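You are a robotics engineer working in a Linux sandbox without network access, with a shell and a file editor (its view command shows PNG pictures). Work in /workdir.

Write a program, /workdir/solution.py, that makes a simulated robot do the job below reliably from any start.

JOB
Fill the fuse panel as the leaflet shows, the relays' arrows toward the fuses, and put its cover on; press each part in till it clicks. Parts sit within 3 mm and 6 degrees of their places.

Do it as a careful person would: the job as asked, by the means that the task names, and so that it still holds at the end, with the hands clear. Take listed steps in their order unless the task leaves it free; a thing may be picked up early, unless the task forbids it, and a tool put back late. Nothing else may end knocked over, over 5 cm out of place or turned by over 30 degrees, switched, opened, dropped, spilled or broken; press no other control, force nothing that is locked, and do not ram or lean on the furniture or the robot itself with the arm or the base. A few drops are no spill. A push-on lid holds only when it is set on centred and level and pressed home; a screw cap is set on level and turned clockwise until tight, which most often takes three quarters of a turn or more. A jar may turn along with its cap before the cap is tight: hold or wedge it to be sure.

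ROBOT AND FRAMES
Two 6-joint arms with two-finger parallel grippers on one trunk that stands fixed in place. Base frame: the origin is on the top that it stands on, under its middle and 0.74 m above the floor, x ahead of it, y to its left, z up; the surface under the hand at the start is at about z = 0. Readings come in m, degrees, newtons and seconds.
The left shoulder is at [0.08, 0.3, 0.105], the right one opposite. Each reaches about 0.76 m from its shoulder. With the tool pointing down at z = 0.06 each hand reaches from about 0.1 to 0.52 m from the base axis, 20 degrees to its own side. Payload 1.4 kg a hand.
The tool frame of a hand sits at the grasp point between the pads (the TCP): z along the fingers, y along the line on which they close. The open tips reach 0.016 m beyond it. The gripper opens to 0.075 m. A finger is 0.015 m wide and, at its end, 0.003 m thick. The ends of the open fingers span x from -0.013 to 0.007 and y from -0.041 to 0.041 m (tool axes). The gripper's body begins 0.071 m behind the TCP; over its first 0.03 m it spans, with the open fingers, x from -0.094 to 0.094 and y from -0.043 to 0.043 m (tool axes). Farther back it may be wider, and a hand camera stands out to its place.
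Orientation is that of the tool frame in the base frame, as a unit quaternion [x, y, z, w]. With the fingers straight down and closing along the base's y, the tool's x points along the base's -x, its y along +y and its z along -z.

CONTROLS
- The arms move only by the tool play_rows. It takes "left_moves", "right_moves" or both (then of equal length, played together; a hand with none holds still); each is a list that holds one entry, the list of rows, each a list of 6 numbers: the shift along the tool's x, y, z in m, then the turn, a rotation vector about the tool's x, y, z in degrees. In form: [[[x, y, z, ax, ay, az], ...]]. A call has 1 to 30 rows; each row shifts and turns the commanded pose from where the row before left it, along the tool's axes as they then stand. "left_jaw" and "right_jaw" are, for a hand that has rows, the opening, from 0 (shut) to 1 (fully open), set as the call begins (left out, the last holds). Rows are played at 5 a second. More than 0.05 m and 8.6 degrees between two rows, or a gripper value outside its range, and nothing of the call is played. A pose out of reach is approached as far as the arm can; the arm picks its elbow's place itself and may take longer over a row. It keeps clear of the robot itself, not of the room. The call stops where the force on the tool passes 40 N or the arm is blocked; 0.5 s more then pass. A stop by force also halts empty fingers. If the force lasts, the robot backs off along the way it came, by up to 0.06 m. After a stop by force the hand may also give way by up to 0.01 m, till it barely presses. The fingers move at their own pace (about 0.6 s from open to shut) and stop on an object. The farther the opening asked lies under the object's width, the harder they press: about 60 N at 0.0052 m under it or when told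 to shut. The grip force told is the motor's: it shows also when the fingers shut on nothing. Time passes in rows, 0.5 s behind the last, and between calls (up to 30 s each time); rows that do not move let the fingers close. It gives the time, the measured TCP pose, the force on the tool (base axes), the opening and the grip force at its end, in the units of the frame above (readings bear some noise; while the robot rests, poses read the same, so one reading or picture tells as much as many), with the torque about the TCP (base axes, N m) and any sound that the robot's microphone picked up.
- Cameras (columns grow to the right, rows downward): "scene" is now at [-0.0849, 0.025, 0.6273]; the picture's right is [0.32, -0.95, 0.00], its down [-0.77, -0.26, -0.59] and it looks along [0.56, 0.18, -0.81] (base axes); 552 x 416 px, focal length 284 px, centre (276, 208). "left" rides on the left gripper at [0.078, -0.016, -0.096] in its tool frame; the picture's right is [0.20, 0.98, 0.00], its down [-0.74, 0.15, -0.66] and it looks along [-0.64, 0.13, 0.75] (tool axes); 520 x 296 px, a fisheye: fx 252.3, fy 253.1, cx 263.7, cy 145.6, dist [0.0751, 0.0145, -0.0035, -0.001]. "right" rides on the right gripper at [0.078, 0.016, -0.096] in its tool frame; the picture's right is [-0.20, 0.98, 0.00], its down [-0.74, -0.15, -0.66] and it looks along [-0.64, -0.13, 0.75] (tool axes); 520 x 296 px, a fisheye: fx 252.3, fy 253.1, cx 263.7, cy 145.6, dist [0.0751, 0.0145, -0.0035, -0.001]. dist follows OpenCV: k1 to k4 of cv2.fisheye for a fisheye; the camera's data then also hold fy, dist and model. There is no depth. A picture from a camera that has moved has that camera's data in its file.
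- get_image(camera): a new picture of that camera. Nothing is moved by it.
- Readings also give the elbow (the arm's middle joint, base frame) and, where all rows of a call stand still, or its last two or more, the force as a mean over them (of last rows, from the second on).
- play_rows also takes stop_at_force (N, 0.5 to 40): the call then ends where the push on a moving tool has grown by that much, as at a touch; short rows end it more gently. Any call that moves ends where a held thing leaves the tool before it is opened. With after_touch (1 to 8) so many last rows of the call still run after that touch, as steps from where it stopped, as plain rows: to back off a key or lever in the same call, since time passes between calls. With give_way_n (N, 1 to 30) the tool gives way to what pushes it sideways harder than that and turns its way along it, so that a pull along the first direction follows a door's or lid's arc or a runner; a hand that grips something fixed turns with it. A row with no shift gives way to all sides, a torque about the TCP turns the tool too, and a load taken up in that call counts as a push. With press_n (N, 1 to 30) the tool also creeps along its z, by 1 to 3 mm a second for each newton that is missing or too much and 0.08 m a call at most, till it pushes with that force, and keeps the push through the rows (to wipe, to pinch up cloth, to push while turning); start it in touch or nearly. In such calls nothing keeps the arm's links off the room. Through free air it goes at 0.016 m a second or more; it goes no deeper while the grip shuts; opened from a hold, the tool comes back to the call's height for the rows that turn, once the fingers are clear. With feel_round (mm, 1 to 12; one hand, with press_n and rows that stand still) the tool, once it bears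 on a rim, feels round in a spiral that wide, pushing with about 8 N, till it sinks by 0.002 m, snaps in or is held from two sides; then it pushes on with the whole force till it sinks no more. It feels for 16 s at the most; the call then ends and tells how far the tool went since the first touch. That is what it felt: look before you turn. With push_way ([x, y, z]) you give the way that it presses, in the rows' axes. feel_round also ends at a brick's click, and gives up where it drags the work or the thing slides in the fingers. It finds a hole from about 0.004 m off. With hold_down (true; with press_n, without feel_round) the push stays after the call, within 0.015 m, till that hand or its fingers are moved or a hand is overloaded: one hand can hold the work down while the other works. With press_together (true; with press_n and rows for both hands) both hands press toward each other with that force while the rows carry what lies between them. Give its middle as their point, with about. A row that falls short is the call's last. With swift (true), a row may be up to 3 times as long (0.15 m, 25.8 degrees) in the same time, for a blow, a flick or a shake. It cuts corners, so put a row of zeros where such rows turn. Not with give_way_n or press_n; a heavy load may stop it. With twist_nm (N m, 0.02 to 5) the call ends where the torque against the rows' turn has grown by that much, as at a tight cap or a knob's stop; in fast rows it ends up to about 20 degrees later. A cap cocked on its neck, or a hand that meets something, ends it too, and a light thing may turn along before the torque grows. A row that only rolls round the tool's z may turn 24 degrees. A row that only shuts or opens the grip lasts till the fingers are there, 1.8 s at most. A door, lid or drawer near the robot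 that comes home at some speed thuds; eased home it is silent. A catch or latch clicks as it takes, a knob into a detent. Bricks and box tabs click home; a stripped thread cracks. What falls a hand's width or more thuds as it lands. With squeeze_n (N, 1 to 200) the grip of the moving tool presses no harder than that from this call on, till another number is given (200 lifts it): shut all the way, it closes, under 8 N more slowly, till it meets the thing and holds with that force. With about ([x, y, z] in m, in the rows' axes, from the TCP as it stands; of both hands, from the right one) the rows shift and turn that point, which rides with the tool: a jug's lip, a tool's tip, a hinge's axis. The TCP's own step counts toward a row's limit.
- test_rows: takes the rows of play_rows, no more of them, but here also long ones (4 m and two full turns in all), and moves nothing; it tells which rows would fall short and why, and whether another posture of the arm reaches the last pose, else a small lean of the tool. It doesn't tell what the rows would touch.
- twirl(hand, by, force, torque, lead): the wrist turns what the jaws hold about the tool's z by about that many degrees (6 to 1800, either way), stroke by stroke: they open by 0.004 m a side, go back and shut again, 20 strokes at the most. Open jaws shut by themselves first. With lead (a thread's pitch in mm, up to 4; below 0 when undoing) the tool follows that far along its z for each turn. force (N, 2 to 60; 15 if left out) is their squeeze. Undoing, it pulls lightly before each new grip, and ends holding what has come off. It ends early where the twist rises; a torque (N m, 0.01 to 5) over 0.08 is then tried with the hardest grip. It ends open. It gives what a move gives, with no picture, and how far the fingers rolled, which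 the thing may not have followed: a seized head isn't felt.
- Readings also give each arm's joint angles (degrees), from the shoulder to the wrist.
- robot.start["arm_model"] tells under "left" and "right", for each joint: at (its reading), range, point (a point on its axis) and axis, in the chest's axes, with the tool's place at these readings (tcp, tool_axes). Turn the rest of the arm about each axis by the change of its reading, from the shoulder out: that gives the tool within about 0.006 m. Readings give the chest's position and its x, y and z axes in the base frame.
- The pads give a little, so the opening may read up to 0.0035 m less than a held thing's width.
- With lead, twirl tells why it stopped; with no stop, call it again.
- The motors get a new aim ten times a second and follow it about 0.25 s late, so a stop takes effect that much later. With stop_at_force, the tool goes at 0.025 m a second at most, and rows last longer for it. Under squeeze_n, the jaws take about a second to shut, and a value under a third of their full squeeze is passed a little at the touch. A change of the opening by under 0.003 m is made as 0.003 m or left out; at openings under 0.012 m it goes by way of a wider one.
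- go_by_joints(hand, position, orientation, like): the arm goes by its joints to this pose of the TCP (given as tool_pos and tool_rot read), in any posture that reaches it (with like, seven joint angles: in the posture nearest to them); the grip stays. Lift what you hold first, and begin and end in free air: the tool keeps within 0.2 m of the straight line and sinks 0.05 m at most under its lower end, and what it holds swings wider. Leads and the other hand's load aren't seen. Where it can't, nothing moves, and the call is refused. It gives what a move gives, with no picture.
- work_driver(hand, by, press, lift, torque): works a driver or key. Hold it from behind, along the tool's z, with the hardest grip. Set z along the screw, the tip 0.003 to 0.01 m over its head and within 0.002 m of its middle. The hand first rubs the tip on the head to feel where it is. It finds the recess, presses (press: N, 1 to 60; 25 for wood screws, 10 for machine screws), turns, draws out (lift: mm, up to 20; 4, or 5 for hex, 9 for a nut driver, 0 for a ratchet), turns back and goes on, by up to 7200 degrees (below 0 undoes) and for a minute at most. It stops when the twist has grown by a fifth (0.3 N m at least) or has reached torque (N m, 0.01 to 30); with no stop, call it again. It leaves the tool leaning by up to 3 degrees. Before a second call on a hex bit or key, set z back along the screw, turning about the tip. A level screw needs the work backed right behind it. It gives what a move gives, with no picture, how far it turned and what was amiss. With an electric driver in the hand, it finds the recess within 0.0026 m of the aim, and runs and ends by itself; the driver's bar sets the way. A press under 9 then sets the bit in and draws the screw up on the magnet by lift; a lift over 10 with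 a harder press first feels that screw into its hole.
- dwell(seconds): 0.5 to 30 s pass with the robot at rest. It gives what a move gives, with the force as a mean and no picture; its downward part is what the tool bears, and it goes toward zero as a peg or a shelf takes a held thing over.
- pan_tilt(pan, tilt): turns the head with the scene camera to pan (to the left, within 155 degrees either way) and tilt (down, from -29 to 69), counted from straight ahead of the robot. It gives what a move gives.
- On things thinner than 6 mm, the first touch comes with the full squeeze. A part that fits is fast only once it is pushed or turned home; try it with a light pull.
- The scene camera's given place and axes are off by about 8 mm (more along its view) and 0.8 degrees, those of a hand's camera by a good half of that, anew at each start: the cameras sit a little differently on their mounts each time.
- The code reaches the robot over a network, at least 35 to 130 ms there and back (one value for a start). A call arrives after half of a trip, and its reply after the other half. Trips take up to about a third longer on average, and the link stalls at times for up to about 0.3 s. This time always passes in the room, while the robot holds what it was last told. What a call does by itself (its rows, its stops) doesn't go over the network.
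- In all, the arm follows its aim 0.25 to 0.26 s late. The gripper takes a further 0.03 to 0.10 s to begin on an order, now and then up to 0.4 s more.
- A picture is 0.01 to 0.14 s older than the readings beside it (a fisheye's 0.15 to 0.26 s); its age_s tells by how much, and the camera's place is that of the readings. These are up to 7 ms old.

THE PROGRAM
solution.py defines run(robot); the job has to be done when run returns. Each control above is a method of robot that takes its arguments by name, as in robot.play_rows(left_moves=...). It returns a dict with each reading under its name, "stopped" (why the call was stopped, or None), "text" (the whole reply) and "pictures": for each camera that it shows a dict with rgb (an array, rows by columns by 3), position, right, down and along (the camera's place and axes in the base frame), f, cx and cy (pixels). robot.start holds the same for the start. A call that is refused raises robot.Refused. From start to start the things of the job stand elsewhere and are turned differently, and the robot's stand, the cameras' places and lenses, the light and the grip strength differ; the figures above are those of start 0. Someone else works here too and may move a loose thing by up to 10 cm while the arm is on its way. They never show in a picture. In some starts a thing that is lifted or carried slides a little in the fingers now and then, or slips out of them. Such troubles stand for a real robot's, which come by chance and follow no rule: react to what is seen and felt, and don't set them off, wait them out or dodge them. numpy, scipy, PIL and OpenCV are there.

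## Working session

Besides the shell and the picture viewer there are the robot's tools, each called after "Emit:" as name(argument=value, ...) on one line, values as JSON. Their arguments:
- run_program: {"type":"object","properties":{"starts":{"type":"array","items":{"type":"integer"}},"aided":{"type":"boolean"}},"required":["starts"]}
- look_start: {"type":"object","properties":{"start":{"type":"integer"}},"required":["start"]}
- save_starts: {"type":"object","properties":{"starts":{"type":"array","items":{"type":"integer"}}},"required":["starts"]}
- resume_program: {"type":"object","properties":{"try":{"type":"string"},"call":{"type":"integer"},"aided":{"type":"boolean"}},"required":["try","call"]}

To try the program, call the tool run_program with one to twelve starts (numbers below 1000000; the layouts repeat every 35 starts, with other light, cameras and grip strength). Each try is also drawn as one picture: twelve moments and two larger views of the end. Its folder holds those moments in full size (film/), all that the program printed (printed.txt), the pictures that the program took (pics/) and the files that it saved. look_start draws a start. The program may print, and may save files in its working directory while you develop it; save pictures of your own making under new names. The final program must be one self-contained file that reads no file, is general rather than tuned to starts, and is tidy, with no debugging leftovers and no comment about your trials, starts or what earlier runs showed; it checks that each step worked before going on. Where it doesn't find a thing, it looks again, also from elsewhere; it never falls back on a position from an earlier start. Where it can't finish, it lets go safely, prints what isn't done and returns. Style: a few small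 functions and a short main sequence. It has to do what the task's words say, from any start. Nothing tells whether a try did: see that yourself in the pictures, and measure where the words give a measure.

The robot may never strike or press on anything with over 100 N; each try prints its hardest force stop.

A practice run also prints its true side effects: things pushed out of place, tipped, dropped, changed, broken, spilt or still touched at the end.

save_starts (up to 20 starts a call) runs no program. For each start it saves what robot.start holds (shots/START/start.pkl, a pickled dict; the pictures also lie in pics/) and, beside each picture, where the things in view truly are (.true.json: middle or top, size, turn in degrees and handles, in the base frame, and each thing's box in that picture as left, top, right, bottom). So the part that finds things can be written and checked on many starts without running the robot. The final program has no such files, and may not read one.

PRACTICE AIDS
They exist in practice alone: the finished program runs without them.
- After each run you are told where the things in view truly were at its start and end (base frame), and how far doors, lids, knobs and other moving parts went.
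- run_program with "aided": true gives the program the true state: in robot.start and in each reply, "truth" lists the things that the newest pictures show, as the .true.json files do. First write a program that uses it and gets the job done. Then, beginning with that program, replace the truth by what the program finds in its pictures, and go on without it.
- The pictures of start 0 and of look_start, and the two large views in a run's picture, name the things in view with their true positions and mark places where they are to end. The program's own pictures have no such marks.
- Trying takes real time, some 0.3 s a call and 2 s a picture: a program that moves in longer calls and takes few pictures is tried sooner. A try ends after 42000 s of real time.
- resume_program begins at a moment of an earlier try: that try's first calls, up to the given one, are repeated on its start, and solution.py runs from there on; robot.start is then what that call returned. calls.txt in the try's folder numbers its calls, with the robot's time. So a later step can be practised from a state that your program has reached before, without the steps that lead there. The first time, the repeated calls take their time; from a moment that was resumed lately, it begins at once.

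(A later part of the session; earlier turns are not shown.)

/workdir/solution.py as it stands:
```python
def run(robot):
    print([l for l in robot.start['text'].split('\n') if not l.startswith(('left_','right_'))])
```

```bash
cd /workdir; ls; wc -l src/*; cat build.py; ls dev; ls runs | tail -5
```

```text
__pycache__
a.txt
b.txt
build.py
cal0.pkl
cal1.pkl
cal2.pkl
core.py
crop.py
dev
found0.pk
found12.pk
found17.pk
found19.pk
found20.pk
found27.pk
found3.pk
found31.pk
found32.pk
found7.pk
found9.pk
furn.pk
kin.py
lib.py
mont.py
obs.pk
ov.py
pan0.py
pan1.py
pan2.py
pan3.py
pan4.py
panels.pkl
pics
runs
shots
show.py
solution.py
src
start0
sv.py
t1.py
t10.py
t11.py
t12.py
t13.py
t14.py
t15.py
t16.py
t17.py
t18.py
t19.py
t2.py
t20.py
t21.py
t22.py
t3.py
t4.py
t5.py
t6.py
t7.py
t8.py
t9.py
v
vis.py
  116 src/10_geom.py
   62 src/20_cam.py
  107 src/30_panel.py
  188 src/35_parts.py
  237 src/40_arm.py
  243 src/50_room.py
  218 src/60_survey.py
  163 src/70_holds.py
  204 src/80_job.py
 1538 total
import glob,sys
src=''.join(open(f).read() for f in sorted(glob.glob('/workdir/src/*.py')))
clean=''.join(l for l in src.splitlines(True) if not l.rstrip().endswith('#DEV'))
open('/workdir/core.py','w').write(clean)
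if sys.argv[1:]==['final']: src=clean
if len(sys.argv)>1:
    if sys.argv[1]!='final': src+='\n\n'+open('/workdir/dev/hooks.py').read()+'\n\n'+open(f'/workdir/dev/{sys.argv[1]}.py').read()
    open('/workdir/solution.py','w').write(src)
common.py
e1.py
e2.py
e2b.py
e3.py
e4.py
e5.py
e6.py
e7.py
e8.py
hooks.py
023_start31
023_start32
023_start7
023_start9
024_start23
```

```bash
cd /workdir; cat src/10_geom.py src/20_cam.py src/30_panel.py
```

```text
"""Fill the fuse panel as the leaflet shows and put its cover on."""
import contextlib
import itertools
from dataclasses import dataclass

import cv2
import numpy as np
from scipy.spatial.transform import Rotation

MM = 0.001
DEG = np.pi / 180
X, Y, Z = np.eye(3)


class Trouble(Exception):
    """A step did not work out; the message says which."""


class OutOfReach(Trouble):
    """An arm cannot take a posture."""


# ---------------------------------------------------------------- poses and boxes

def turn(axis, angle):
    """Rotation matrices about a fixed unit axis."""
    k = np.cross(np.eye(3), axis)
    angle = np.asarray(angle, float)[..., None, None]
    return np.eye(3) + np.sin(angle) * k + (1 - np.cos(angle)) * (k @ k)


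def pose(position=(0, 0, 0), axes=np.eye(3)):
    position, axes = np.asarray(position, float), np.asarray(axes, float)
    out = np.zeros(np.broadcast_shapes(position.shape[:-1], axes.shape[:-2]) + (4, 4))
    out[..., :3, :3], out[..., :3, 3], out[..., 3, 3] = axes, position, 1
    return out


def spin(axis, angle):
    return pose(axes=turn(axis, angle))


def twist(step):
    """The pose of a shift and a rotation vector, given as six numbers."""
    step = np.asarray(step, float)
    axes = Rotation.from_rotvec(step[..., 3:].reshape(-1, 3)).as_matrix()
    return pose(step[..., :3], axes.reshape(step.shape[:-1] + (3, 3)))


def untwist(frame):
    turns = Rotation.from_matrix(frame[..., :3, :3].reshape(-1, 3, 3)).as_rotvec()
    return np.concatenate([frame[..., :3, 3], turns.reshape(frame.shape[:-2] + (3,))], -1)


def inv(frame):
    axes = np.swapaxes(frame[..., :3, :3], -1, -2)
    return pose(-(axes @ frame[..., :3, 3:])[..., 0], axes)


def place(frame, points):
    """Points (n, 3) given in one or many frames, as seen from outside."""
    return np.asarray(points, float) @ np.swapaxes(frame[..., :3, :3], -1, -2) + frame[..., None, :3, 3]


def norm(vectors):
    return np.linalg.norm(vectors, axis=-1)


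def unit(vectors):
    vectors = np.asarray(vectors, float)
    return vectors / (norm(vectors)[..., None] + 1e-12)


def wrap(angle):
    return (angle + np.pi) % (2 * np.pi) - np.pi


def heading(vector):
    return np.arctan2(vector[..., 1], vector[..., 0])


def grid(*ranges):
    return np.stack(np.meshgrid(*ranges, indexing='ij'), -1).reshape(-1, len(ranges)).astype(float)


@dataclass
class Box:
    frame: np.ndarray
    half: np.ndarray

    @staticmethod
    def spanning(xs, ys, zs):
        """The box between these limits, given in millimetres."""
        limits = np.array([xs, ys, zs], float) * MM
        return Box(pose(limits.mean(1)), np.ptp(limits, axis=1) / 2)

    def at(self, frame):
        return Box(frame @ self.frame, self.half)

    def corners(self):
        return place(self.frame, grid(*[(-1, 1)] * 3) * self.half)

    def distance(self, points):
        out = np.abs((points - self.frame[:3, 3]) @ self.frame[:3, :3]) - self.half
        return norm(np.maximum(out, 0)) + np.minimum(out.max(-1), 0)


def fit(residuals, guess, steps, rounds=6):
    """Gauss-Newton; residuals maps many parameter vectors at once to rows of errors."""
    guess = np.array(guess, float)
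    for _ in range(rounds):
        errors = residuals(guess + np.r_[[np.zeros(len(guess))], np.diag(steps)])
        weight = (1 + (errors[0] / 2) ** 2) ** -0.5
        slopes = (errors[1:] - errors[0]).T * weight[:, None]
        guess -= np.linalg.lstsq(slopes, errors[0] * weight, rcond=None)[0] * steps
    return guess


# ---------------------------------------------------------------- pictures

class View:
    """A picture together with the best known pose of its camera."""

    def __init__(self, picture, frame=None):
        self.rgb = np.asarray(picture['rgb'], np.uint8)
        self.focal = np.array([picture['f'], picture.get('fy', picture['f'])])
        self.centre = np.array([picture['cx'], picture['cy']])
        self.dist = picture.get('dist')
        if frame is None:
            axes = np.array([picture['right'], picture['down'], picture['along']]).T
            frame = pose(picture['position'], Rotation.from_matrix(axes).as_matrix())
        self.frame = frame

    def stretch(self, angle):
        return 1 + angle ** 2 * np.polyval(self.dist[::-1], angle ** 2)

    def project(self, local):
        if self.dist is None:
            return local[..., :2] / np.maximum(local[..., 2:], 1e-3) * self.focal + self.centre
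        radius = norm(local[..., :2])[..., None] + 1e-12
        angle = np.minimum(np.arctan2(radius, local[..., 2:]), 1.5)
        return local[..., :2] / radius * angle * self.stretch(angle) * self.focal + self.centre

    def pixels(self, points):
        return self.project((points - self.frame[:3, 3]) @ self.frame[:3, :3])

    def rays(self, pixels):
        flat = (np.asarray(pixels, float) - self.centre) / self.focal
        depth = np.ones(flat.shape[:-1] + (1,))
        if self.dist is not None:
            angle = bent = norm(flat)[..., None] + 1e-12
            for _ in range(10):
                angle = bent / self.stretch(angle)
            flat, depth = flat / bent * np.sin(angle), np.cos(angle)
        return unit(np.concatenate([flat, depth], -1)) @ self.frame[:3, :3].T

    def on_level(self, pixels, height):
        rays = self.rays(pixels)
        return self.frame[:3, 3] + rays * (height - self.frame[2, 3]) / np.minimum(rays[..., 2:], -1e-3)

    def shows(self, pixels, margin=0):
        return ((pixels >= margin) & (pixels <= np.array(self.rgb.shape[1::-1]) - 1 - margin)).all(-1)

    def flatten(self, image, frame, half, step):
        """The plane z = 0 of a frame as a map: rows run along its x, columns along its y."""
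        xs, ys = (np.arange(-round(h / step), round(h / step) + 1) * step for h in half)
        spots = self.pixels(place(frame, grid(xs, ys, [0]))).reshape(len(xs), len(ys), 2)
        return cv2.remap(np.float32(image), spots.astype(np.float32), None, cv2.INTER_CUBIC)


def peak(scores):
    """The best score of a match and its offset from the middle, in fractions of cells."""
    cell = np.array(np.unravel_index(scores.argmax(), scores.shape))
    if (cell == 0).any() or (cell == np.array(scores.shape) - 1).any():
        return 0, np.zeros(2)
    i, j = cell
    fine = [(a - c) / (2 * (a - 2 * b + c) - 1e-9) for a, b, c in (scores[i - 1:i + 2, j], scores[i, j - 1:j + 2])]
    return scores[i, j], cell + fine - (np.array(scores.shape) - 1) / 2


# ---------------------------------------------------------------- the panel

PANEL_TOP = 40 * MM
# The leaflet's rows in the order of its steps, each from left to right.
RELAY_ROW = ['grey', 'white', 'grey', 'grey', 'white']
FUSE_ROWS = [['red', 'green', 'yellow', 'blue', 'orange', 'green'],
             ['yellow', 'blue', 'red', 'yellow', 'orange', 'green']]
RATING = {'grey': 40, 'white': 20, 'yellow': 20, 'green': 30, 'orange': 40, 'red': 50, 'blue': 60}
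LABEL_STEP = 0.25 * MM


@dataclass(eq=False)
class Socket:
    kind: str
    mouth: np.ndarray
    label: np.ndarray


# The panel's frame lies in the middle of its top, with x toward the relays and y to the left.
SOCKETS = [Socket(kind, np.array([x, pitch * ((len(row) - 1) / 2 - i), 0]) * MM,
                  np.array([x - 23, pitch * ((len(row) - 1) / 2 - i), 0]) * MM)
           for row, x, pitch in zip([RELAY_ROW] + FUSE_ROWS, (52, 0, -52), (42, 30, 30))
           for i, kind in enumerate(row)]
LABELS = np.array([socket.label for socket in SOCKETS])


def label_print(rating):
    """The rating as it is printed before a socket, in the layout of View.flatten."""
    sheet = np.zeros((49, 105), np.float32)
    for sign, (left, right) in zip(f'{rating}A', ((12, 35), (37, 60), (62, 93))):
        glyph = cv2.putText(np.zeros((240, 240), np.uint8), sign, (40, 200), cv2.FONT_HERSHEY_SIMPLEX, 7, 255, 36)
        x, y, width, height = cv2.boundingRect(glyph)
        sheet[8:41, left:right] = cv2.resize(glyph[y:y + height, x:x + width], (right - left, 33), interpolation=cv2.INTER_AREA)
    return cv2.GaussianBlur(sheet, (0, 0), 2.2)[::-1, ::-1].copy()


PRINTS = [label_print(RATING[socket.kind]) for socket in SOCKETS]


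def match_labels(view, frame, reach, scales=(1,)):
    """Search the plane around a frame for the pattern of all labels; gives score, frame and scale."""
    half, cells = np.add(reach, 140), 2 * np.array(reach) + 1
    light = view.flatten(view.rgb[..., :2].mean(-1), frame, half * MM, MM)
    light += np.float32(3) * np.sin(np.arange(light.shape[1], dtype=np.float32) * 2)
    votes = {}
    for socket, sheet in zip(SOCKETS, PRINTS):
        if RATING[socket.kind] not in votes:
            sheet = cv2.GaussianBlur(np.pad(sheet, 4), (0, 0), 3)[::4, ::4].copy()
            scores = np.pad(cv2.matchTemplate(light, sheet, cv2.TM_CCOEFF_NORMED), (np.array([sheet.shape] * 2).T - 1) // 2)
            votes[RATING[socket.kind]] = cv2.blur(cv2.dilate(np.maximum(scores - 0.3, 0), np.ones((5, 5))), (3, 3))
    best = (-1, frame, 1)
    for yaw, scale in itertools.product(np.arange(-12, 13, 1.5) * DEG, scales):
        corners = np.round(scale * LABELS @ turn(Z, -yaw) / MM).astype(int)[:, :2] + 140
        total = sum(votes[RATING[socket.kind]][i:i + cells[0], j:j + cells[1]] for socket, (i, j) in zip(SOCKETS, corners))
        score, shift = peak(total)
        if score > best[0]:
            best = (score, frame @ pose([*shift * MM, 0], turn(Z, yaw)), scale)
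    return best


def read_labels(view, panel, reach, least):
    """The labels that are recognised near their expected places, and their pixels."""
    light, found, spots = view.rgb[..., :2].mean(-1), [], []
    for i, (label, sheet) in enumerate(zip(LABELS, PRINTS)):
        frame = panel @ pose(label)
        if view.shows(view.pixels(place(frame, grid((-5, 5), (-11, 11), [0]) * MM))).all():
            patch = view.flatten(light, frame, np.array(sheet.shape) // 2 * LABEL_STEP + reach, LABEL_STEP)
            score, shift = peak(cv2.matchTemplate(patch, sheet, cv2.TM_CCOEFF_NORMED))
            if score > least:
                found.append(i)
                spots.append(view.pixels(place(frame, [[*shift * LABEL_STEP, 0]]))[0])
    return np.array(found, int), np.array(spots)


def fit_labels(view, panel):
    """Correct the view's pose by the labels; gives how many of them agree with it."""
    for reach, least in ((8 * MM, 0.66), (4 * MM, 0.7), (2 * MM, 0.8)):
        found, spots = read_labels(view, panel, reach, least)
        if len(found) < 4:
            return 0
        points, start = place(panel, LABELS[found]), view.frame

        def misses(steps):
            errors = view.project(place(inv(start @ twist(steps)), points)) - spots
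            return np.concatenate([errors.reshape(len(steps), -1) / 0.2, steps / np.repeat([6 * MM, 2 * DEG], 3)], 1)

        view.frame = start @ twist(fit(misses, np.zeros(6), np.full(6, 1e-5), 10))
    good = found[norm(view.pixels(points) - spots) < 0.6]
    return len(good) if len(good) >= max(5, 0.7 * len(found)) and np.ptp(LABELS[good, 0]) > 0 else 0


def sight_panel(view, panel, rough):
    """Place a view by the panel's labels, and tell whether that worked. A rough pose is searched more widely."""
    guesses = [view.frame]
    if rough:
        _, seen, scale = match_labels(view, panel, (60, 60), np.arange(0.82, 1.19, 0.04))
        local = inv(seen) @ view.frame
        guesses += [panel @ pose(local[:3, 3] / scale + row * 52 * MM * X, local[:3, :3]) for row in (0, -1, 1)]
    best, most = view.frame, 8 if rough else 0
    for view.frame in guesses:
        count = fit_labels(view, panel)
        if count > most:
            best, most = view.frame, count
    view.frame = best
    return best is not guesses[0]
```

```bash
cd /workdir; cat src/35_parts.py src/40_arm.py
```

```text
# ---------------------------------------------------------------- the parts and how they look

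TABLE_TONE = np.array([1.085, 1, 0.83])
TONES = {'red': (1.17, 0.24, 0.22), 'orange': (1.39, 0.7, 0.24), 'yellow': (1.4, 1.17, 0.22),
         'green': (0.27, 0.91, 0.48), 'blue': (0.26, 0.54, 1.13)}


class Shape:
    """Boxes, the first of them the body, with points on their edges and on the body's faces."""

    def __init__(self, boxes):
        self.boxes = boxes
        self.half = boxes[0].half
        self.length = max(box.corners()[:, 2].max() for box in boxes)
        edges, faces = [], []
        for box, (i, j, k), (u, v) in itertools.product(boxes, ((0, 1, 2), (1, 2, 0), (2, 0, 1)), grid((-1, 1), (-1, 1))):
            along, first, second = np.eye(3)[[i, j, k]] * [[1], [u], [v]]
            count = min(round(box.half[i] / (1.8 * MM)), 12)
            for share in (np.arange(count) + 0.5) / max(count, 1) * 2 - 1:
                spot = box.frame[:3, 3] + (share * along + first + second) * box.half
                edges.append((spot, along, first, second, [box is boxes[0]] * 3))
            if box is boxes[0]:
                faces += [(box.frame[:3, 3] + (side * along + 0.6 * (first + second)) * box.half, side * along) for side in (-1, 1)]
        self.edges, self.faces = np.swapaxes(np.array(edges, float), 0, 1), np.swapaxes(np.array(faces), 0, 1)


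# A part's frame lies in the middle of its head, with z toward the blades. A relay's arrow points along x.
FUSE = Shape([Box.spanning((-4.45, 4.45), (-14.6, 14.6), (0, 21.6))]
             + [Box.spanning((-0.4, 0.4), (y - 4, y + 4), (21.6, 34.3)) for y in (-8.1, 8.1)])
RELAY = Shape([Box.spanning((-14, 14), (-14, 14), (0, 26)), Box.spanning((-9.4, -8.6), (-3.2, 3.2), (26, 38))]
              + [Box.spanning((x - 3.2, x + 3.2), (y - 0.4, y + 0.4), (26, 38)) for x, y in ((0, -9), (0, 9), (8, 0))])


ARROW = np.array([[7, 0, 0], [6, -1.5, 0], [6, 1.5, 0], [9, 0, 0]]) * MM
COVER = Shape([Box.spanning((-85.5, 85.5), (-110.5, 110.5), (26, 56.5)), Box.spanning((-5.5, 5.5), (-30, 30), (0, 26))])
SHAPES = {**dict.fromkeys(TONES, FUSE), **dict.fromkeys(RELAY_ROW, RELAY), 'cover': COVER,
          'fuse tray': Shape([Box.spanning((-60, 60), (-95.5, 95.5), (0, 18))]),
          'relay tray': Shape([Box.spanning((-21.5, 21.5), (-125, 125), (0, 18))])}
HEAD_UP = spin(Y, np.pi)


@dataclass(eq=False)
class Thing:
    kind: str
    frame: np.ndarray
    likeness: float = 0
    score: float = 0

    @property
    def shape(self):
        return SHAPES[self.kind]

    @property
    def boxes(self):
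        return [box.at(self.frame) for box in self.shape.boxes]

    @property
    def middle(self):
        return self.boxes[0].frame[:3, 3]


def entry(box, origins, rays):
    """How far each ray runs before it enters the box, in units of its own length; infinite if it misses."""
    starts, steps = (origins - box.frame[:3, 3]) @ box.frame[:3, :3], rays @ box.frame[:3, :3] + 1e-12
    near = ((-np.sign(steps) * box.half - starts) / steps).max(-1)
    far = ((np.sign(steps) * box.half - starts) / steps).min(-1)
    return np.where((far > near) & (near > 0), near, np.inf)


def sample(image, pixels):
    flat = pixels.reshape(-1, pixels.shape[-2], 2).astype(np.float32)
    return cv2.remap(image, flat, None, cv2.INTER_LINEAR).reshape(pixels.shape[:-1] + image.shape[2:])


def ramp(values, low, high):
    return np.clip((values - low) / (high - low), 0, 1)


def table_colour(view):
    """The colour of the bare table in a view, or None if too little of it shows."""
    pixels = view.pixels(grid(np.arange(0, 0.55, 0.008), np.arange(-0.6, 0.6, 0.008), [0]))
    colours = np.float32(sample(view.rgb, pixels[None])[0])
    red, green, blue = np.log(colours + 1).T
    colours = colours[(np.abs(red - green - 0.13) < 0.11) & (np.abs(blue - green + 0.26) < 0.13) & (green > 4) & (red < 5.5)]
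    return np.median(colours[colours[:, 1] >= np.median(colours[:, 1])], 0) if len(colours) > 60 else None


def depth_map(view, boxes):
    """For each pixel, how far away the nearest of these boxes is."""
    height, width = view.rgb.shape[:2]
    eye, rays = view.frame[:3, 3], view.rays(grid(range(0, height, 2), range(0, width, 2))[:, ::-1] + 0.5)
    depth = np.full(len(rays), 9, np.float32)
    for box in boxes:
        middle = box.frame[:3, 3] - eye
        spare = middle @ middle - box.half @ box.half
        near = rays @ middle > (np.sqrt(spare) if spare > 0 else -9)
        depth[near] = np.minimum(depth[near], entry(box, eye, rays[near]))
    return depth.reshape(height // 2, -1).repeat(2, 0).repeat(2, 1)


class Evidence:
    """What a view tells about things: its edges, its colours, and what hides them."""

    def __init__(self, view, screens=()):
        self.view, self.eye = view, view.frame[:3, 3]
        tones = np.log(cv2.GaussianBlur(np.float32(view.rgb), (0, 0), 0.7) + 15)
        dx, dy = (cv2.Sobel(tones, cv2.CV_32F, *order, scale=1 / 8) for order in ((1, 0), (0, 1)))
        dx, dy = (np.dstack([d.mean(-1), 2 * (d - d.mean(-1, keepdims=True))]) for d in (dx, dy))
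        self.slopes = np.dstack([(dx * dx - dy * dy).sum(-1), 2 * (dx * dy).sum(-1)])
        known = depth_map(view, screens)
        self.depth = np.minimum(known, cv2.erode(depth_map(view, view.screens), np.ones((5, 5))))
        tones = cv2.GaussianBlur(np.float32(view.rgb / view.table * TABLE_TONE), (0, 0), 0.8)
        light = tones.mean(-1)
        chroma = (tones - light[..., None]) / (np.minimum(light, 1)[..., None] + 0.03)
        hues = {name: unit(tone - np.mean(tone)) for name, tone in {**TONES, 'table': TABLE_TONE}.items()}
        shares = {name: chroma @ np.float32(hue) for name, hue in hues.items()}
        warmth, strongest = shares.pop('table') / np.maximum(light, 1), np.max(list(shares.values()), 0)
        maps = {name: ramp(share - max(hues[name] @ TABLE_TONE, 0), 0.11, 0.26) * (share == strongest) for name, share in shares.items()}
        plain = (1 - ramp(warmth, 0.08, 0.14)) * (1 - sum(maps.values()))
        pale = plain * np.where(cv2.erode(known, np.ones((7, 7))) < 9, ramp(light, 0.55, 0.75), ramp(light, 0.1, 0.25))
        maps.update(bare=1 - plain - sum(maps.values()), plain=plain, pale=pale, light=light / 2)
        self.maps = {name: np.uint8(255 * values.clip(0, 1)) for name, values in maps.items()}
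        self.maps.update(dict.fromkeys(RELAY_ROW, self.maps['pale']))

    def read(self, name, pixels):
        return sample(self.maps.get(name, self.maps['plain']), pixels) / np.float32(255)

    def in_sight(self, points):
        pixels = self.view.pixels(points)
        return pixels, sample(self.depth, pixels.round()) > norm(points - self.eye) - 2 * MM

    def support(self, thing, frames):
        """For each frame: how well the edges and colours in sight are met, and how much of the thing shows."""
        spots, along, first, second, body = thing.shape.edges
        eyes, body = place(inv(frames), [self.eye]), body[:, 0] > 0
        facing = [((eyes - spots) * side).sum(-1) > 0 for side in (first, second)]
        outline = facing[0] ^ facing[1]
        weights = np.where(outline, 1, 0.5 * facing[0] * body)
        weights[:, ~body] *= np.isinf(entry(thing.shape.boxes[0], spots[~body], eyes - spots[~body]))
        pixels, seen = self.in_sight(place(frames, spots))
        run = self.view.pixels(place(frames, spots + along * MM)) - pixels
        weights *= seen * np.minimum(norm(run), 2) / 2
        (u, v), slopes = np.moveaxis(unit(run), -1, 0), sample(self.slopes, pixels)
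        strength = np.sqrt(np.maximum(slopes[..., 0] * (v * v - u * u) - slopes[..., 1] * 2 * u * v, 0))
        met = strength / (strength + 0.05) + 0.5 * np.minimum(strength, 0.5)
        outward = np.where(facing[0], 2.5, -2.5)[..., None] * np.stack([-v, u], -1) * (np.cross(first, second) * along).sum(-1)[:, None]
        inside, outside = (self.read(thing.kind, pixels + side * outward) for side in (-1, 1))
        met += 0.4 * np.where(body, outline * (inside - outside), outline * (self.read('plain', pixels) - 0.5))
        spots, outward = thing.shape.faces
        pixels, seen = self.in_sight(place(frames, spots))
        share = seen * np.maximum((unit(eyes - spots) * outward).sum(-1), 0)
        likeness = (self.read(thing.kind, pixels) * share).sum(-1) / (share.sum(-1) + 0.1)
        total = ((met + 0.3 * (likeness[:, None] - 0.5)) * weights).sum(-1)
        if thing.shape is RELAY:
            pixels, seen = self.in_sight(place(frames, ARROW))
            total += 2 * (seen * self.read('red', pixels)).sum(-1) * (eyes[:, 0, 2] < 0)
        return total, weights.sum(-1)


def agreement(evidence, thing, frames):
    """How well the thing in each of these frames explains the views."""
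    met, weight = np.sum([one.support(thing, frames) for one in evidence], 0)
    return met - 0.5 * weight


def likeness(evidence, thing):
    """About 1 where the thing is plainly seen in its frame, and under a half where it is not."""
    met, weight = np.sum([one.support(thing, thing.frame[None]) for one in evidence], 0)
    return met[0] / (weight[0] + 2)


def refine(evidence, thing, frame, spread, axes=np.eye(3), rounds=12, count=120):
    """The best frame near the given one, and its score. The spread is in mm and degrees, along and about the axes."""
    random, middle = np.random.default_rng(0), pose(thing.shape.boxes[0].frame[:3, 3], frame[:3, :3].T @ axes)
    free, spread = np.flatnonzero(spread), np.repeat([MM, DEG], 3) * spread
    mean, cloud = np.zeros(len(free)), np.eye(len(free))
    for _ in range(rounds):
        draws = mean + random.normal(0, 1, (count, len(free))) @ np.linalg.cholesky(cloud).T
        steps = np.zeros((count, 6))
        steps[:, free] = draws * spread[free]
        frames = frame @ middle @ twist(steps) @ inv(middle)
        scores = agreement(evidence, thing, frames) - 0.25 * (draws ** 2).sum(1)
        elite = draws[np.argsort(-scores)[:count // 10]]
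        cloud = 0.25 * cloud + 0.75 * (elite - mean).T @ (elite - mean) / len(elite) + 1e-6 * np.eye(len(free))
        mean = elite.mean(0)
    return frames[scores.argmax()], scores.max()


# ---------------------------------------------------------------- the arms

JOINT_AXES = (Z, Y, Y, Y, X, Z)
LINKS = np.array([[0, 0, 0], [20, 0, 105], [0, 0, 264], [245, 0, 60], [0, 0, -74], [0, 0, 0]]) * MM
FLANGE = pose([-44 * MM, 0, -166.3 * MM], np.diag([-1., 1, -1]))
JOINT_RANGE = np.array([[-145, -85, -85, -175, -85, -115], [145, 115, 83, -5, 85, 115]]) * DEG
FRICTION = np.array([0.3, 1.0, 0.8, 0.68, 0.67, 0.6]) * DEG
BACKLASH = np.array([0.16, 0.06, 0, 0.02, 0.08, 0.08]) * DEG
# What is to be learnt of an arm: joint offsets, sag, joint scale errors, and the shifts of its camera and its base.
FLAW_GUESS = np.r_[np.zeros(6), np.array([0, 0.02, 0.18, 0.34, 0.3, 0.15]) * DEG, np.repeat([0, -0.003], 3), np.zeros(9)]
FLAW_SPREAD = np.r_[np.array([0.7, 0.7, 0.7, 2.2, 1.7, 2.5, 0.01, 0.04, 0.05, 0.08, 0.25, 0.15]) * DEG, np.full(6, 0.004),
                    np.array([3.5, 3.5, 7]) * MM, np.full(3, 0.4 * DEG), np.array([12, 8, 6]) * MM]
HOME_SAG = np.array([3, 0, -3.5]) * MM
FULL_OPENING = 75 * MM
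TIP = 16 * MM


class Arm:
    """One arm. Joint angles named q are true ones; read and aim are in the motors' own terms."""

    def __init__(self, robot, name):
        self.robot, self.name = robot, name
        self.side = 1 if name == 'left' else -1
        axes = np.array([[0.2 * self.side, 0.98, 0], [-0.74, 0.15 * self.side, -0.66], [-0.64, 0.13 * self.side, 0.75]])
        self.mount = pose([0.078, -0.016 * self.side, -0.096], Rotation.from_matrix(axes.T).as_matrix())
        self.flaws, self.sightings = FLAW_GUESS.copy(), []
        self.load, self.tables = None, []
        self.lens = robot.get_image(camera=name)['pictures'][name]
        self.note(robot.start)
        self.aim, self.anchored = self.read, False
        self.home, self.home_spot = self.read, robot.start[name + '_tool_pos'] + HOME_SAG

    @property
    def base(self):
        return np.array([0.06, 0.3 * self.side, 0]) + self.flaws[24:]

    def chain(self, q):
        """The frames of the six joints and of the tool."""
        frames = [pose(self.base)]
        for j, (link, axis) in enumerate(zip(LINKS, JOINT_AXES)):
            frames.append(frames[-1] @ pose(link, turn(axis, q[..., j])))
        return frames[1:] + [frames[-1] @ FLANGE]

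    def tool_at(self, q):
        return self.chain(q)[-1]

    def solve(self, tool):
        """Joint angles for tool poses, and how far they stay from the joints' ends (below 0: out of reach)."""
        wrist = tool @ inv(FLANGE)
        spot = wrist[..., :3, 3] - self.base
        q1 = heading(spot)
        rest = turn(Z, -q1) @ wrist[..., :3, :3]
        pitch = wrap(np.arctan2(rest[..., 0, 2], rest[..., 2, 2]) + 0.5) - 0.5
        q5 = -np.arcsin(np.clip(rest[..., 1, 2], -1, 1))
        q6 = np.arctan2(rest[..., 1, 0], rest[..., 1, 1])
        out = norm(spot[..., :2]) - LINKS[1, 0] - LINKS[4, 2] * np.sin(pitch)
        up = spot[..., 2] - LINKS[1, 2] - LINKS[4, 2] * np.cos(pitch)
        upper, fore = LINKS[2, 2], norm(LINKS[3])
        cosine = (out ** 2 + up ** 2 - upper ** 2 - fore ** 2) / (2 * upper * fore)
        bend = np.arccos(np.clip(cosine, -1, 1))
        q2 = np.arctan2(out, up) - np.arctan2(fore * np.sin(bend), upper + fore * np.cos(bend))
        q3 = bend - np.arctan2(LINKS[3, 0], LINKS[3, 2])
        q = np.stack([q1, q2, q3, pitch - q2 - q3, q5, q6], -1)
        room = np.minimum(q - JOINT_RANGE[0], JOINT_RANGE[1] - q).min(-1)
        return q, np.minimum(room, np.minimum(bend - 15 * DEG, (norm(spot[..., :2]) - 0.07) * 5))

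    def weight_torques(self, q):
        frames = self.chain(q)
        masses = ((frames[2][..., :3, 3], 1.2, 2), (frames[3][..., :3, 3], 1.0, 3),
                  (place(frames[6], [[0, 0, -0.1]])[..., 0, :], 1.0, 6))
        return np.stack([sum(mass * (np.cross(spot - frames[j][..., :3, 3], -9.8 * Z) * (frames[j][..., :3, :3] @ axis)).sum(-1)
                             for spot, mass, borne_by in masses if j < borne_by)
                         for j, axis in enumerate(JOINT_AXES)], -1)

    def misreading(self, q, way, flaws):
        """By how much the true joint angles exceed the read ones."""
        return (flaws[..., :6] + flaws[..., 6:12] * self.weight_torques(q)
                + flaws[..., 12:18] * (q - JOINT_RANGE.mean(0)) - BACKLASH * way)

    def tool_with(self, flaws, read, way):
        return pose(flaws[..., 24:] - self.flaws[24:]) @ self.tool_at(read + self.misreading(read, way, flaws))

    def as_read(self, q, way):
        return q - self.misreading(q - self.flaws[:6], way, self.flaws)

    @property
    def way(self):
        """The side on which each joint leans against its friction."""
        return np.tanh((self.aim - self.read) / 0.003)

    @property
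    def q(self):
        return self.read + self.misreading(self.read, self.way, self.flaws)

    @property
    def tool(self):
        return self.tool_at(self.q)

    @property
    def eye(self):
        """The camera's pose in the tool frame."""
        return self.mount @ twist(self.flaws[18:24])

    def note(self, reply):
        self.reply = reply
        axes = Rotation.from_quat(reply[self.name + '_tool_rot']).as_matrix()
        self.read = self.solve(pose(reply[self.name + '_tool_pos'] + self.flaws[24:], axes))[0]
        self.opening = reply[self.name + '_opening']

    def look(self):
        view = View(self.robot.get_image(camera=self.name)['pictures'][self.name], self.tool @ self.eye)
        self.tables += [colour for colour in [table_colour(view)] if colour is not None]
        view.table = np.median(self.tables[-25:] or [150 * TABLE_TONE], 0)
        return view

    def anchor(self):
        """Make the commanded pose known, by a joint move to where the arm already is."""
        tool = pose(-self.flaws[24:]) @ self.tool_at(self.read)
        self.aim = self.read
        self.note(self.robot.go_by_joints(hand=self.name, position=tool[:3, 3].tolist(), like=self.reply[self.name + '_joint angles'],
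                                          orientation=Rotation.from_matrix(tool[:3, :3]).as_quat().tolist()))
        self.anchored = True

    def rows(self, aims):
        tools = self.tool_at(aims)
        return untwist(inv(tools[:-1]) @ tools[1:]) / np.repeat([1, DEG], 3)

    def allowed(self, path):
        """Whether the robot itself finds these postures in reach and clear of its body."""
        aims = np.r_[[self.aim], self.as_read(path[np.unique(np.linspace(0, len(path) - 1, 30).round().astype(int))], 0)]
        try:
            return 'fall short' not in self.robot.test_rows(**{self.name + '_moves': [self.rows(aims).tolist()]})['text']
        except self.robot.Refused:
            return False

    def send(self, aims, opening=None, **options):
        """Play the rows that lead the motors' aim through these joint angles."""
        aims = np.r_[[self.aim], aims]
        while True:
            rows = self.rows(aims)
            long = np.flatnonzero((norm(rows[:, :3]) > 0.049) | (norm(rows[:, 3:]) > 8.5))
            if not len(long):
                break
            aims = np.insert(aims, long + 1, (aims[long] + aims[long + 1]) / 2, axis=0)
        if opening is not None:
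            options[self.name + '_jaw'] = float(np.clip(opening / FULL_OPENING, 0, 1))
        for first in range(0, len(rows), 30):
            self.note(self.robot.play_rows(**{self.name + '_moves': [rows[first:first + 30].tolist()]}, **options))
            self.aim = aims[min(first + 30, len(rows))]
            if self.reply['stopped'] or 'out of reach' in self.reply['text']:
                self.aim, self.anchored = self.read, False
                if self.reply['stopped']:
                    raise Trouble(f'the {self.name} arm was stopped: {self.reply["stopped"]}')
                raise OutOfReach(f'the {self.name} arm fell short')

    def follow(self, path, opening=None):
        """Move through true joint angles, aiming past them by what friction holds back."""
        ways, way, last = [], np.sign(self.way), self.q
        for q in path:
            moves = np.abs(q - last) > 0.05 * DEG
            way, last = np.where(moves, np.sign(q - last), way), np.where(moves, q, last)
            ways.append(way)
        self.send(self.as_read(np.array(path), np.array(ways)) + FRICTION * ways, opening)

    def line(self, goal, step=12 * MM, start=None):
        """Joint angles along the straight way to a tool pose."""
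        start = self.tool if start is None else start
        change = untwist(inv(start) @ goal)
        count = int(max(norm(change[:3]) / step, norm(change[3:]) / (step * 3))) + 1
        q, room = self.solve(start @ twist(np.outer(np.arange(1, count + 1) / count, change)))
        if room.min() < -2 * DEG:
            raise OutOfReach(f'the {self.name} arm cannot reach along its way')
        return q

    def move(self, goal, step=12 * MM):
        self.follow(self.line(goal, step))

    def settle(self, goal, tolerance=1 * MM):
        """Move to a tool pose, then nudge the joints that friction has left short of it."""
        self.move(goal)
        for _ in range(4):
            if norm(self.tool[:3, 3] - goal[:3, 3]) < tolerance:
                break
            error = self.solve(goal)[0] - self.q
            aim = np.where(np.sign(error) == np.sign(self.way), self.aim + 0.8 * error, self.read + 0.6 * error + np.sign(error) * FRICTION)
            aim = np.where(np.abs(error) < 0.15 * DEG, self.aim, aim)
            self.send([(aim + self.aim) / 2, aim, aim])

    def back_off(self, shift):
        """Draw back in a straight line, as far as the arm can."""
        if not self.anchored:
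            self.anchor()
        for share in (1, 0.7, 0.4):
            with contextlib.suppress(OutOfReach):
                return self.move(pose(share * shift) @ self.tool, 8 * MM)

    def grip(self, opening):
        self.send([self.aim] * 4, opening)

    def press(self, force, **options):
        """Press straight down, then ease off. Tells whether a click was heard."""
        way = self.tool_at(self.aim)[:3, :3].T @ -Z
        self.note(self.robot.play_rows(**{self.name + '_moves': [[[0] * 6] * 8]}, press_n=force, push_way=way.tolist(), **options))
        self.pressed, heard = self.tool, self.reply['text']
        self.anchor()
        return 'snap' in heard or 'click' in heard


def glide(start, goal, pace=6 * DEG):
    """Joint angles along the straight way in joint space, slowing toward the end."""
    count = int(np.abs(goal - start).max() / pace) + 1
    shares = np.r_[np.arange(1, count), count - 0.35, count] / count
    return start + np.outer(shares, goal - start)


def calibrate(arms, panel):
    """Fit the arms' flaws and the panel's place to all sightings of the panel."""
    corners = grid((-60, 40), (-70, 70), [0]) * MM

    def misses(trials):
        panels = pose(trials[:, :3], turn(Z, trials[:, 3]))[:, None]
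        errors = [(trials[:, 2:3] - PANEL_TOP) / (0.3 * MM), (trials[:, :2] - panel[:2, 3]) / 0.05]
        for arm, flaws in zip(arms, np.split(trials[:, 4:], 2, axis=1)):
            home = arm.tool_with(flaws, arm.home, 0)[:, :3, 3] - arm.home_spot
            errors += [(flaws - FLAW_GUESS) / FLAW_SPREAD, home / (2.5 * MM)]
            if arm.sightings:
                read, way, seen = (np.array(column) for column in zip(*arm.sightings))
                expected = inv(arm.tool_with(flaws[:, None], read, way) @ arm.mount @ twist(flaws[:, None, 18:24])) @ panels
                errors.append((place(expected, corners) - place(seen, corners)).reshape(len(trials), -1) / (0.8 * MM))
        return np.concatenate(errors, 1)

    guess = np.r_[panel[:3, 3], heading(panel[:3, 0]), arms[0].flaws, arms[1].flaws]
    best = fit(misses, guess, np.full(len(guess), 1e-6), 8)
    arms[0].flaws, arms[1].flaws = np.split(best[4:], 2)
    return pose(best[:3], turn(Z, best[3]))
```

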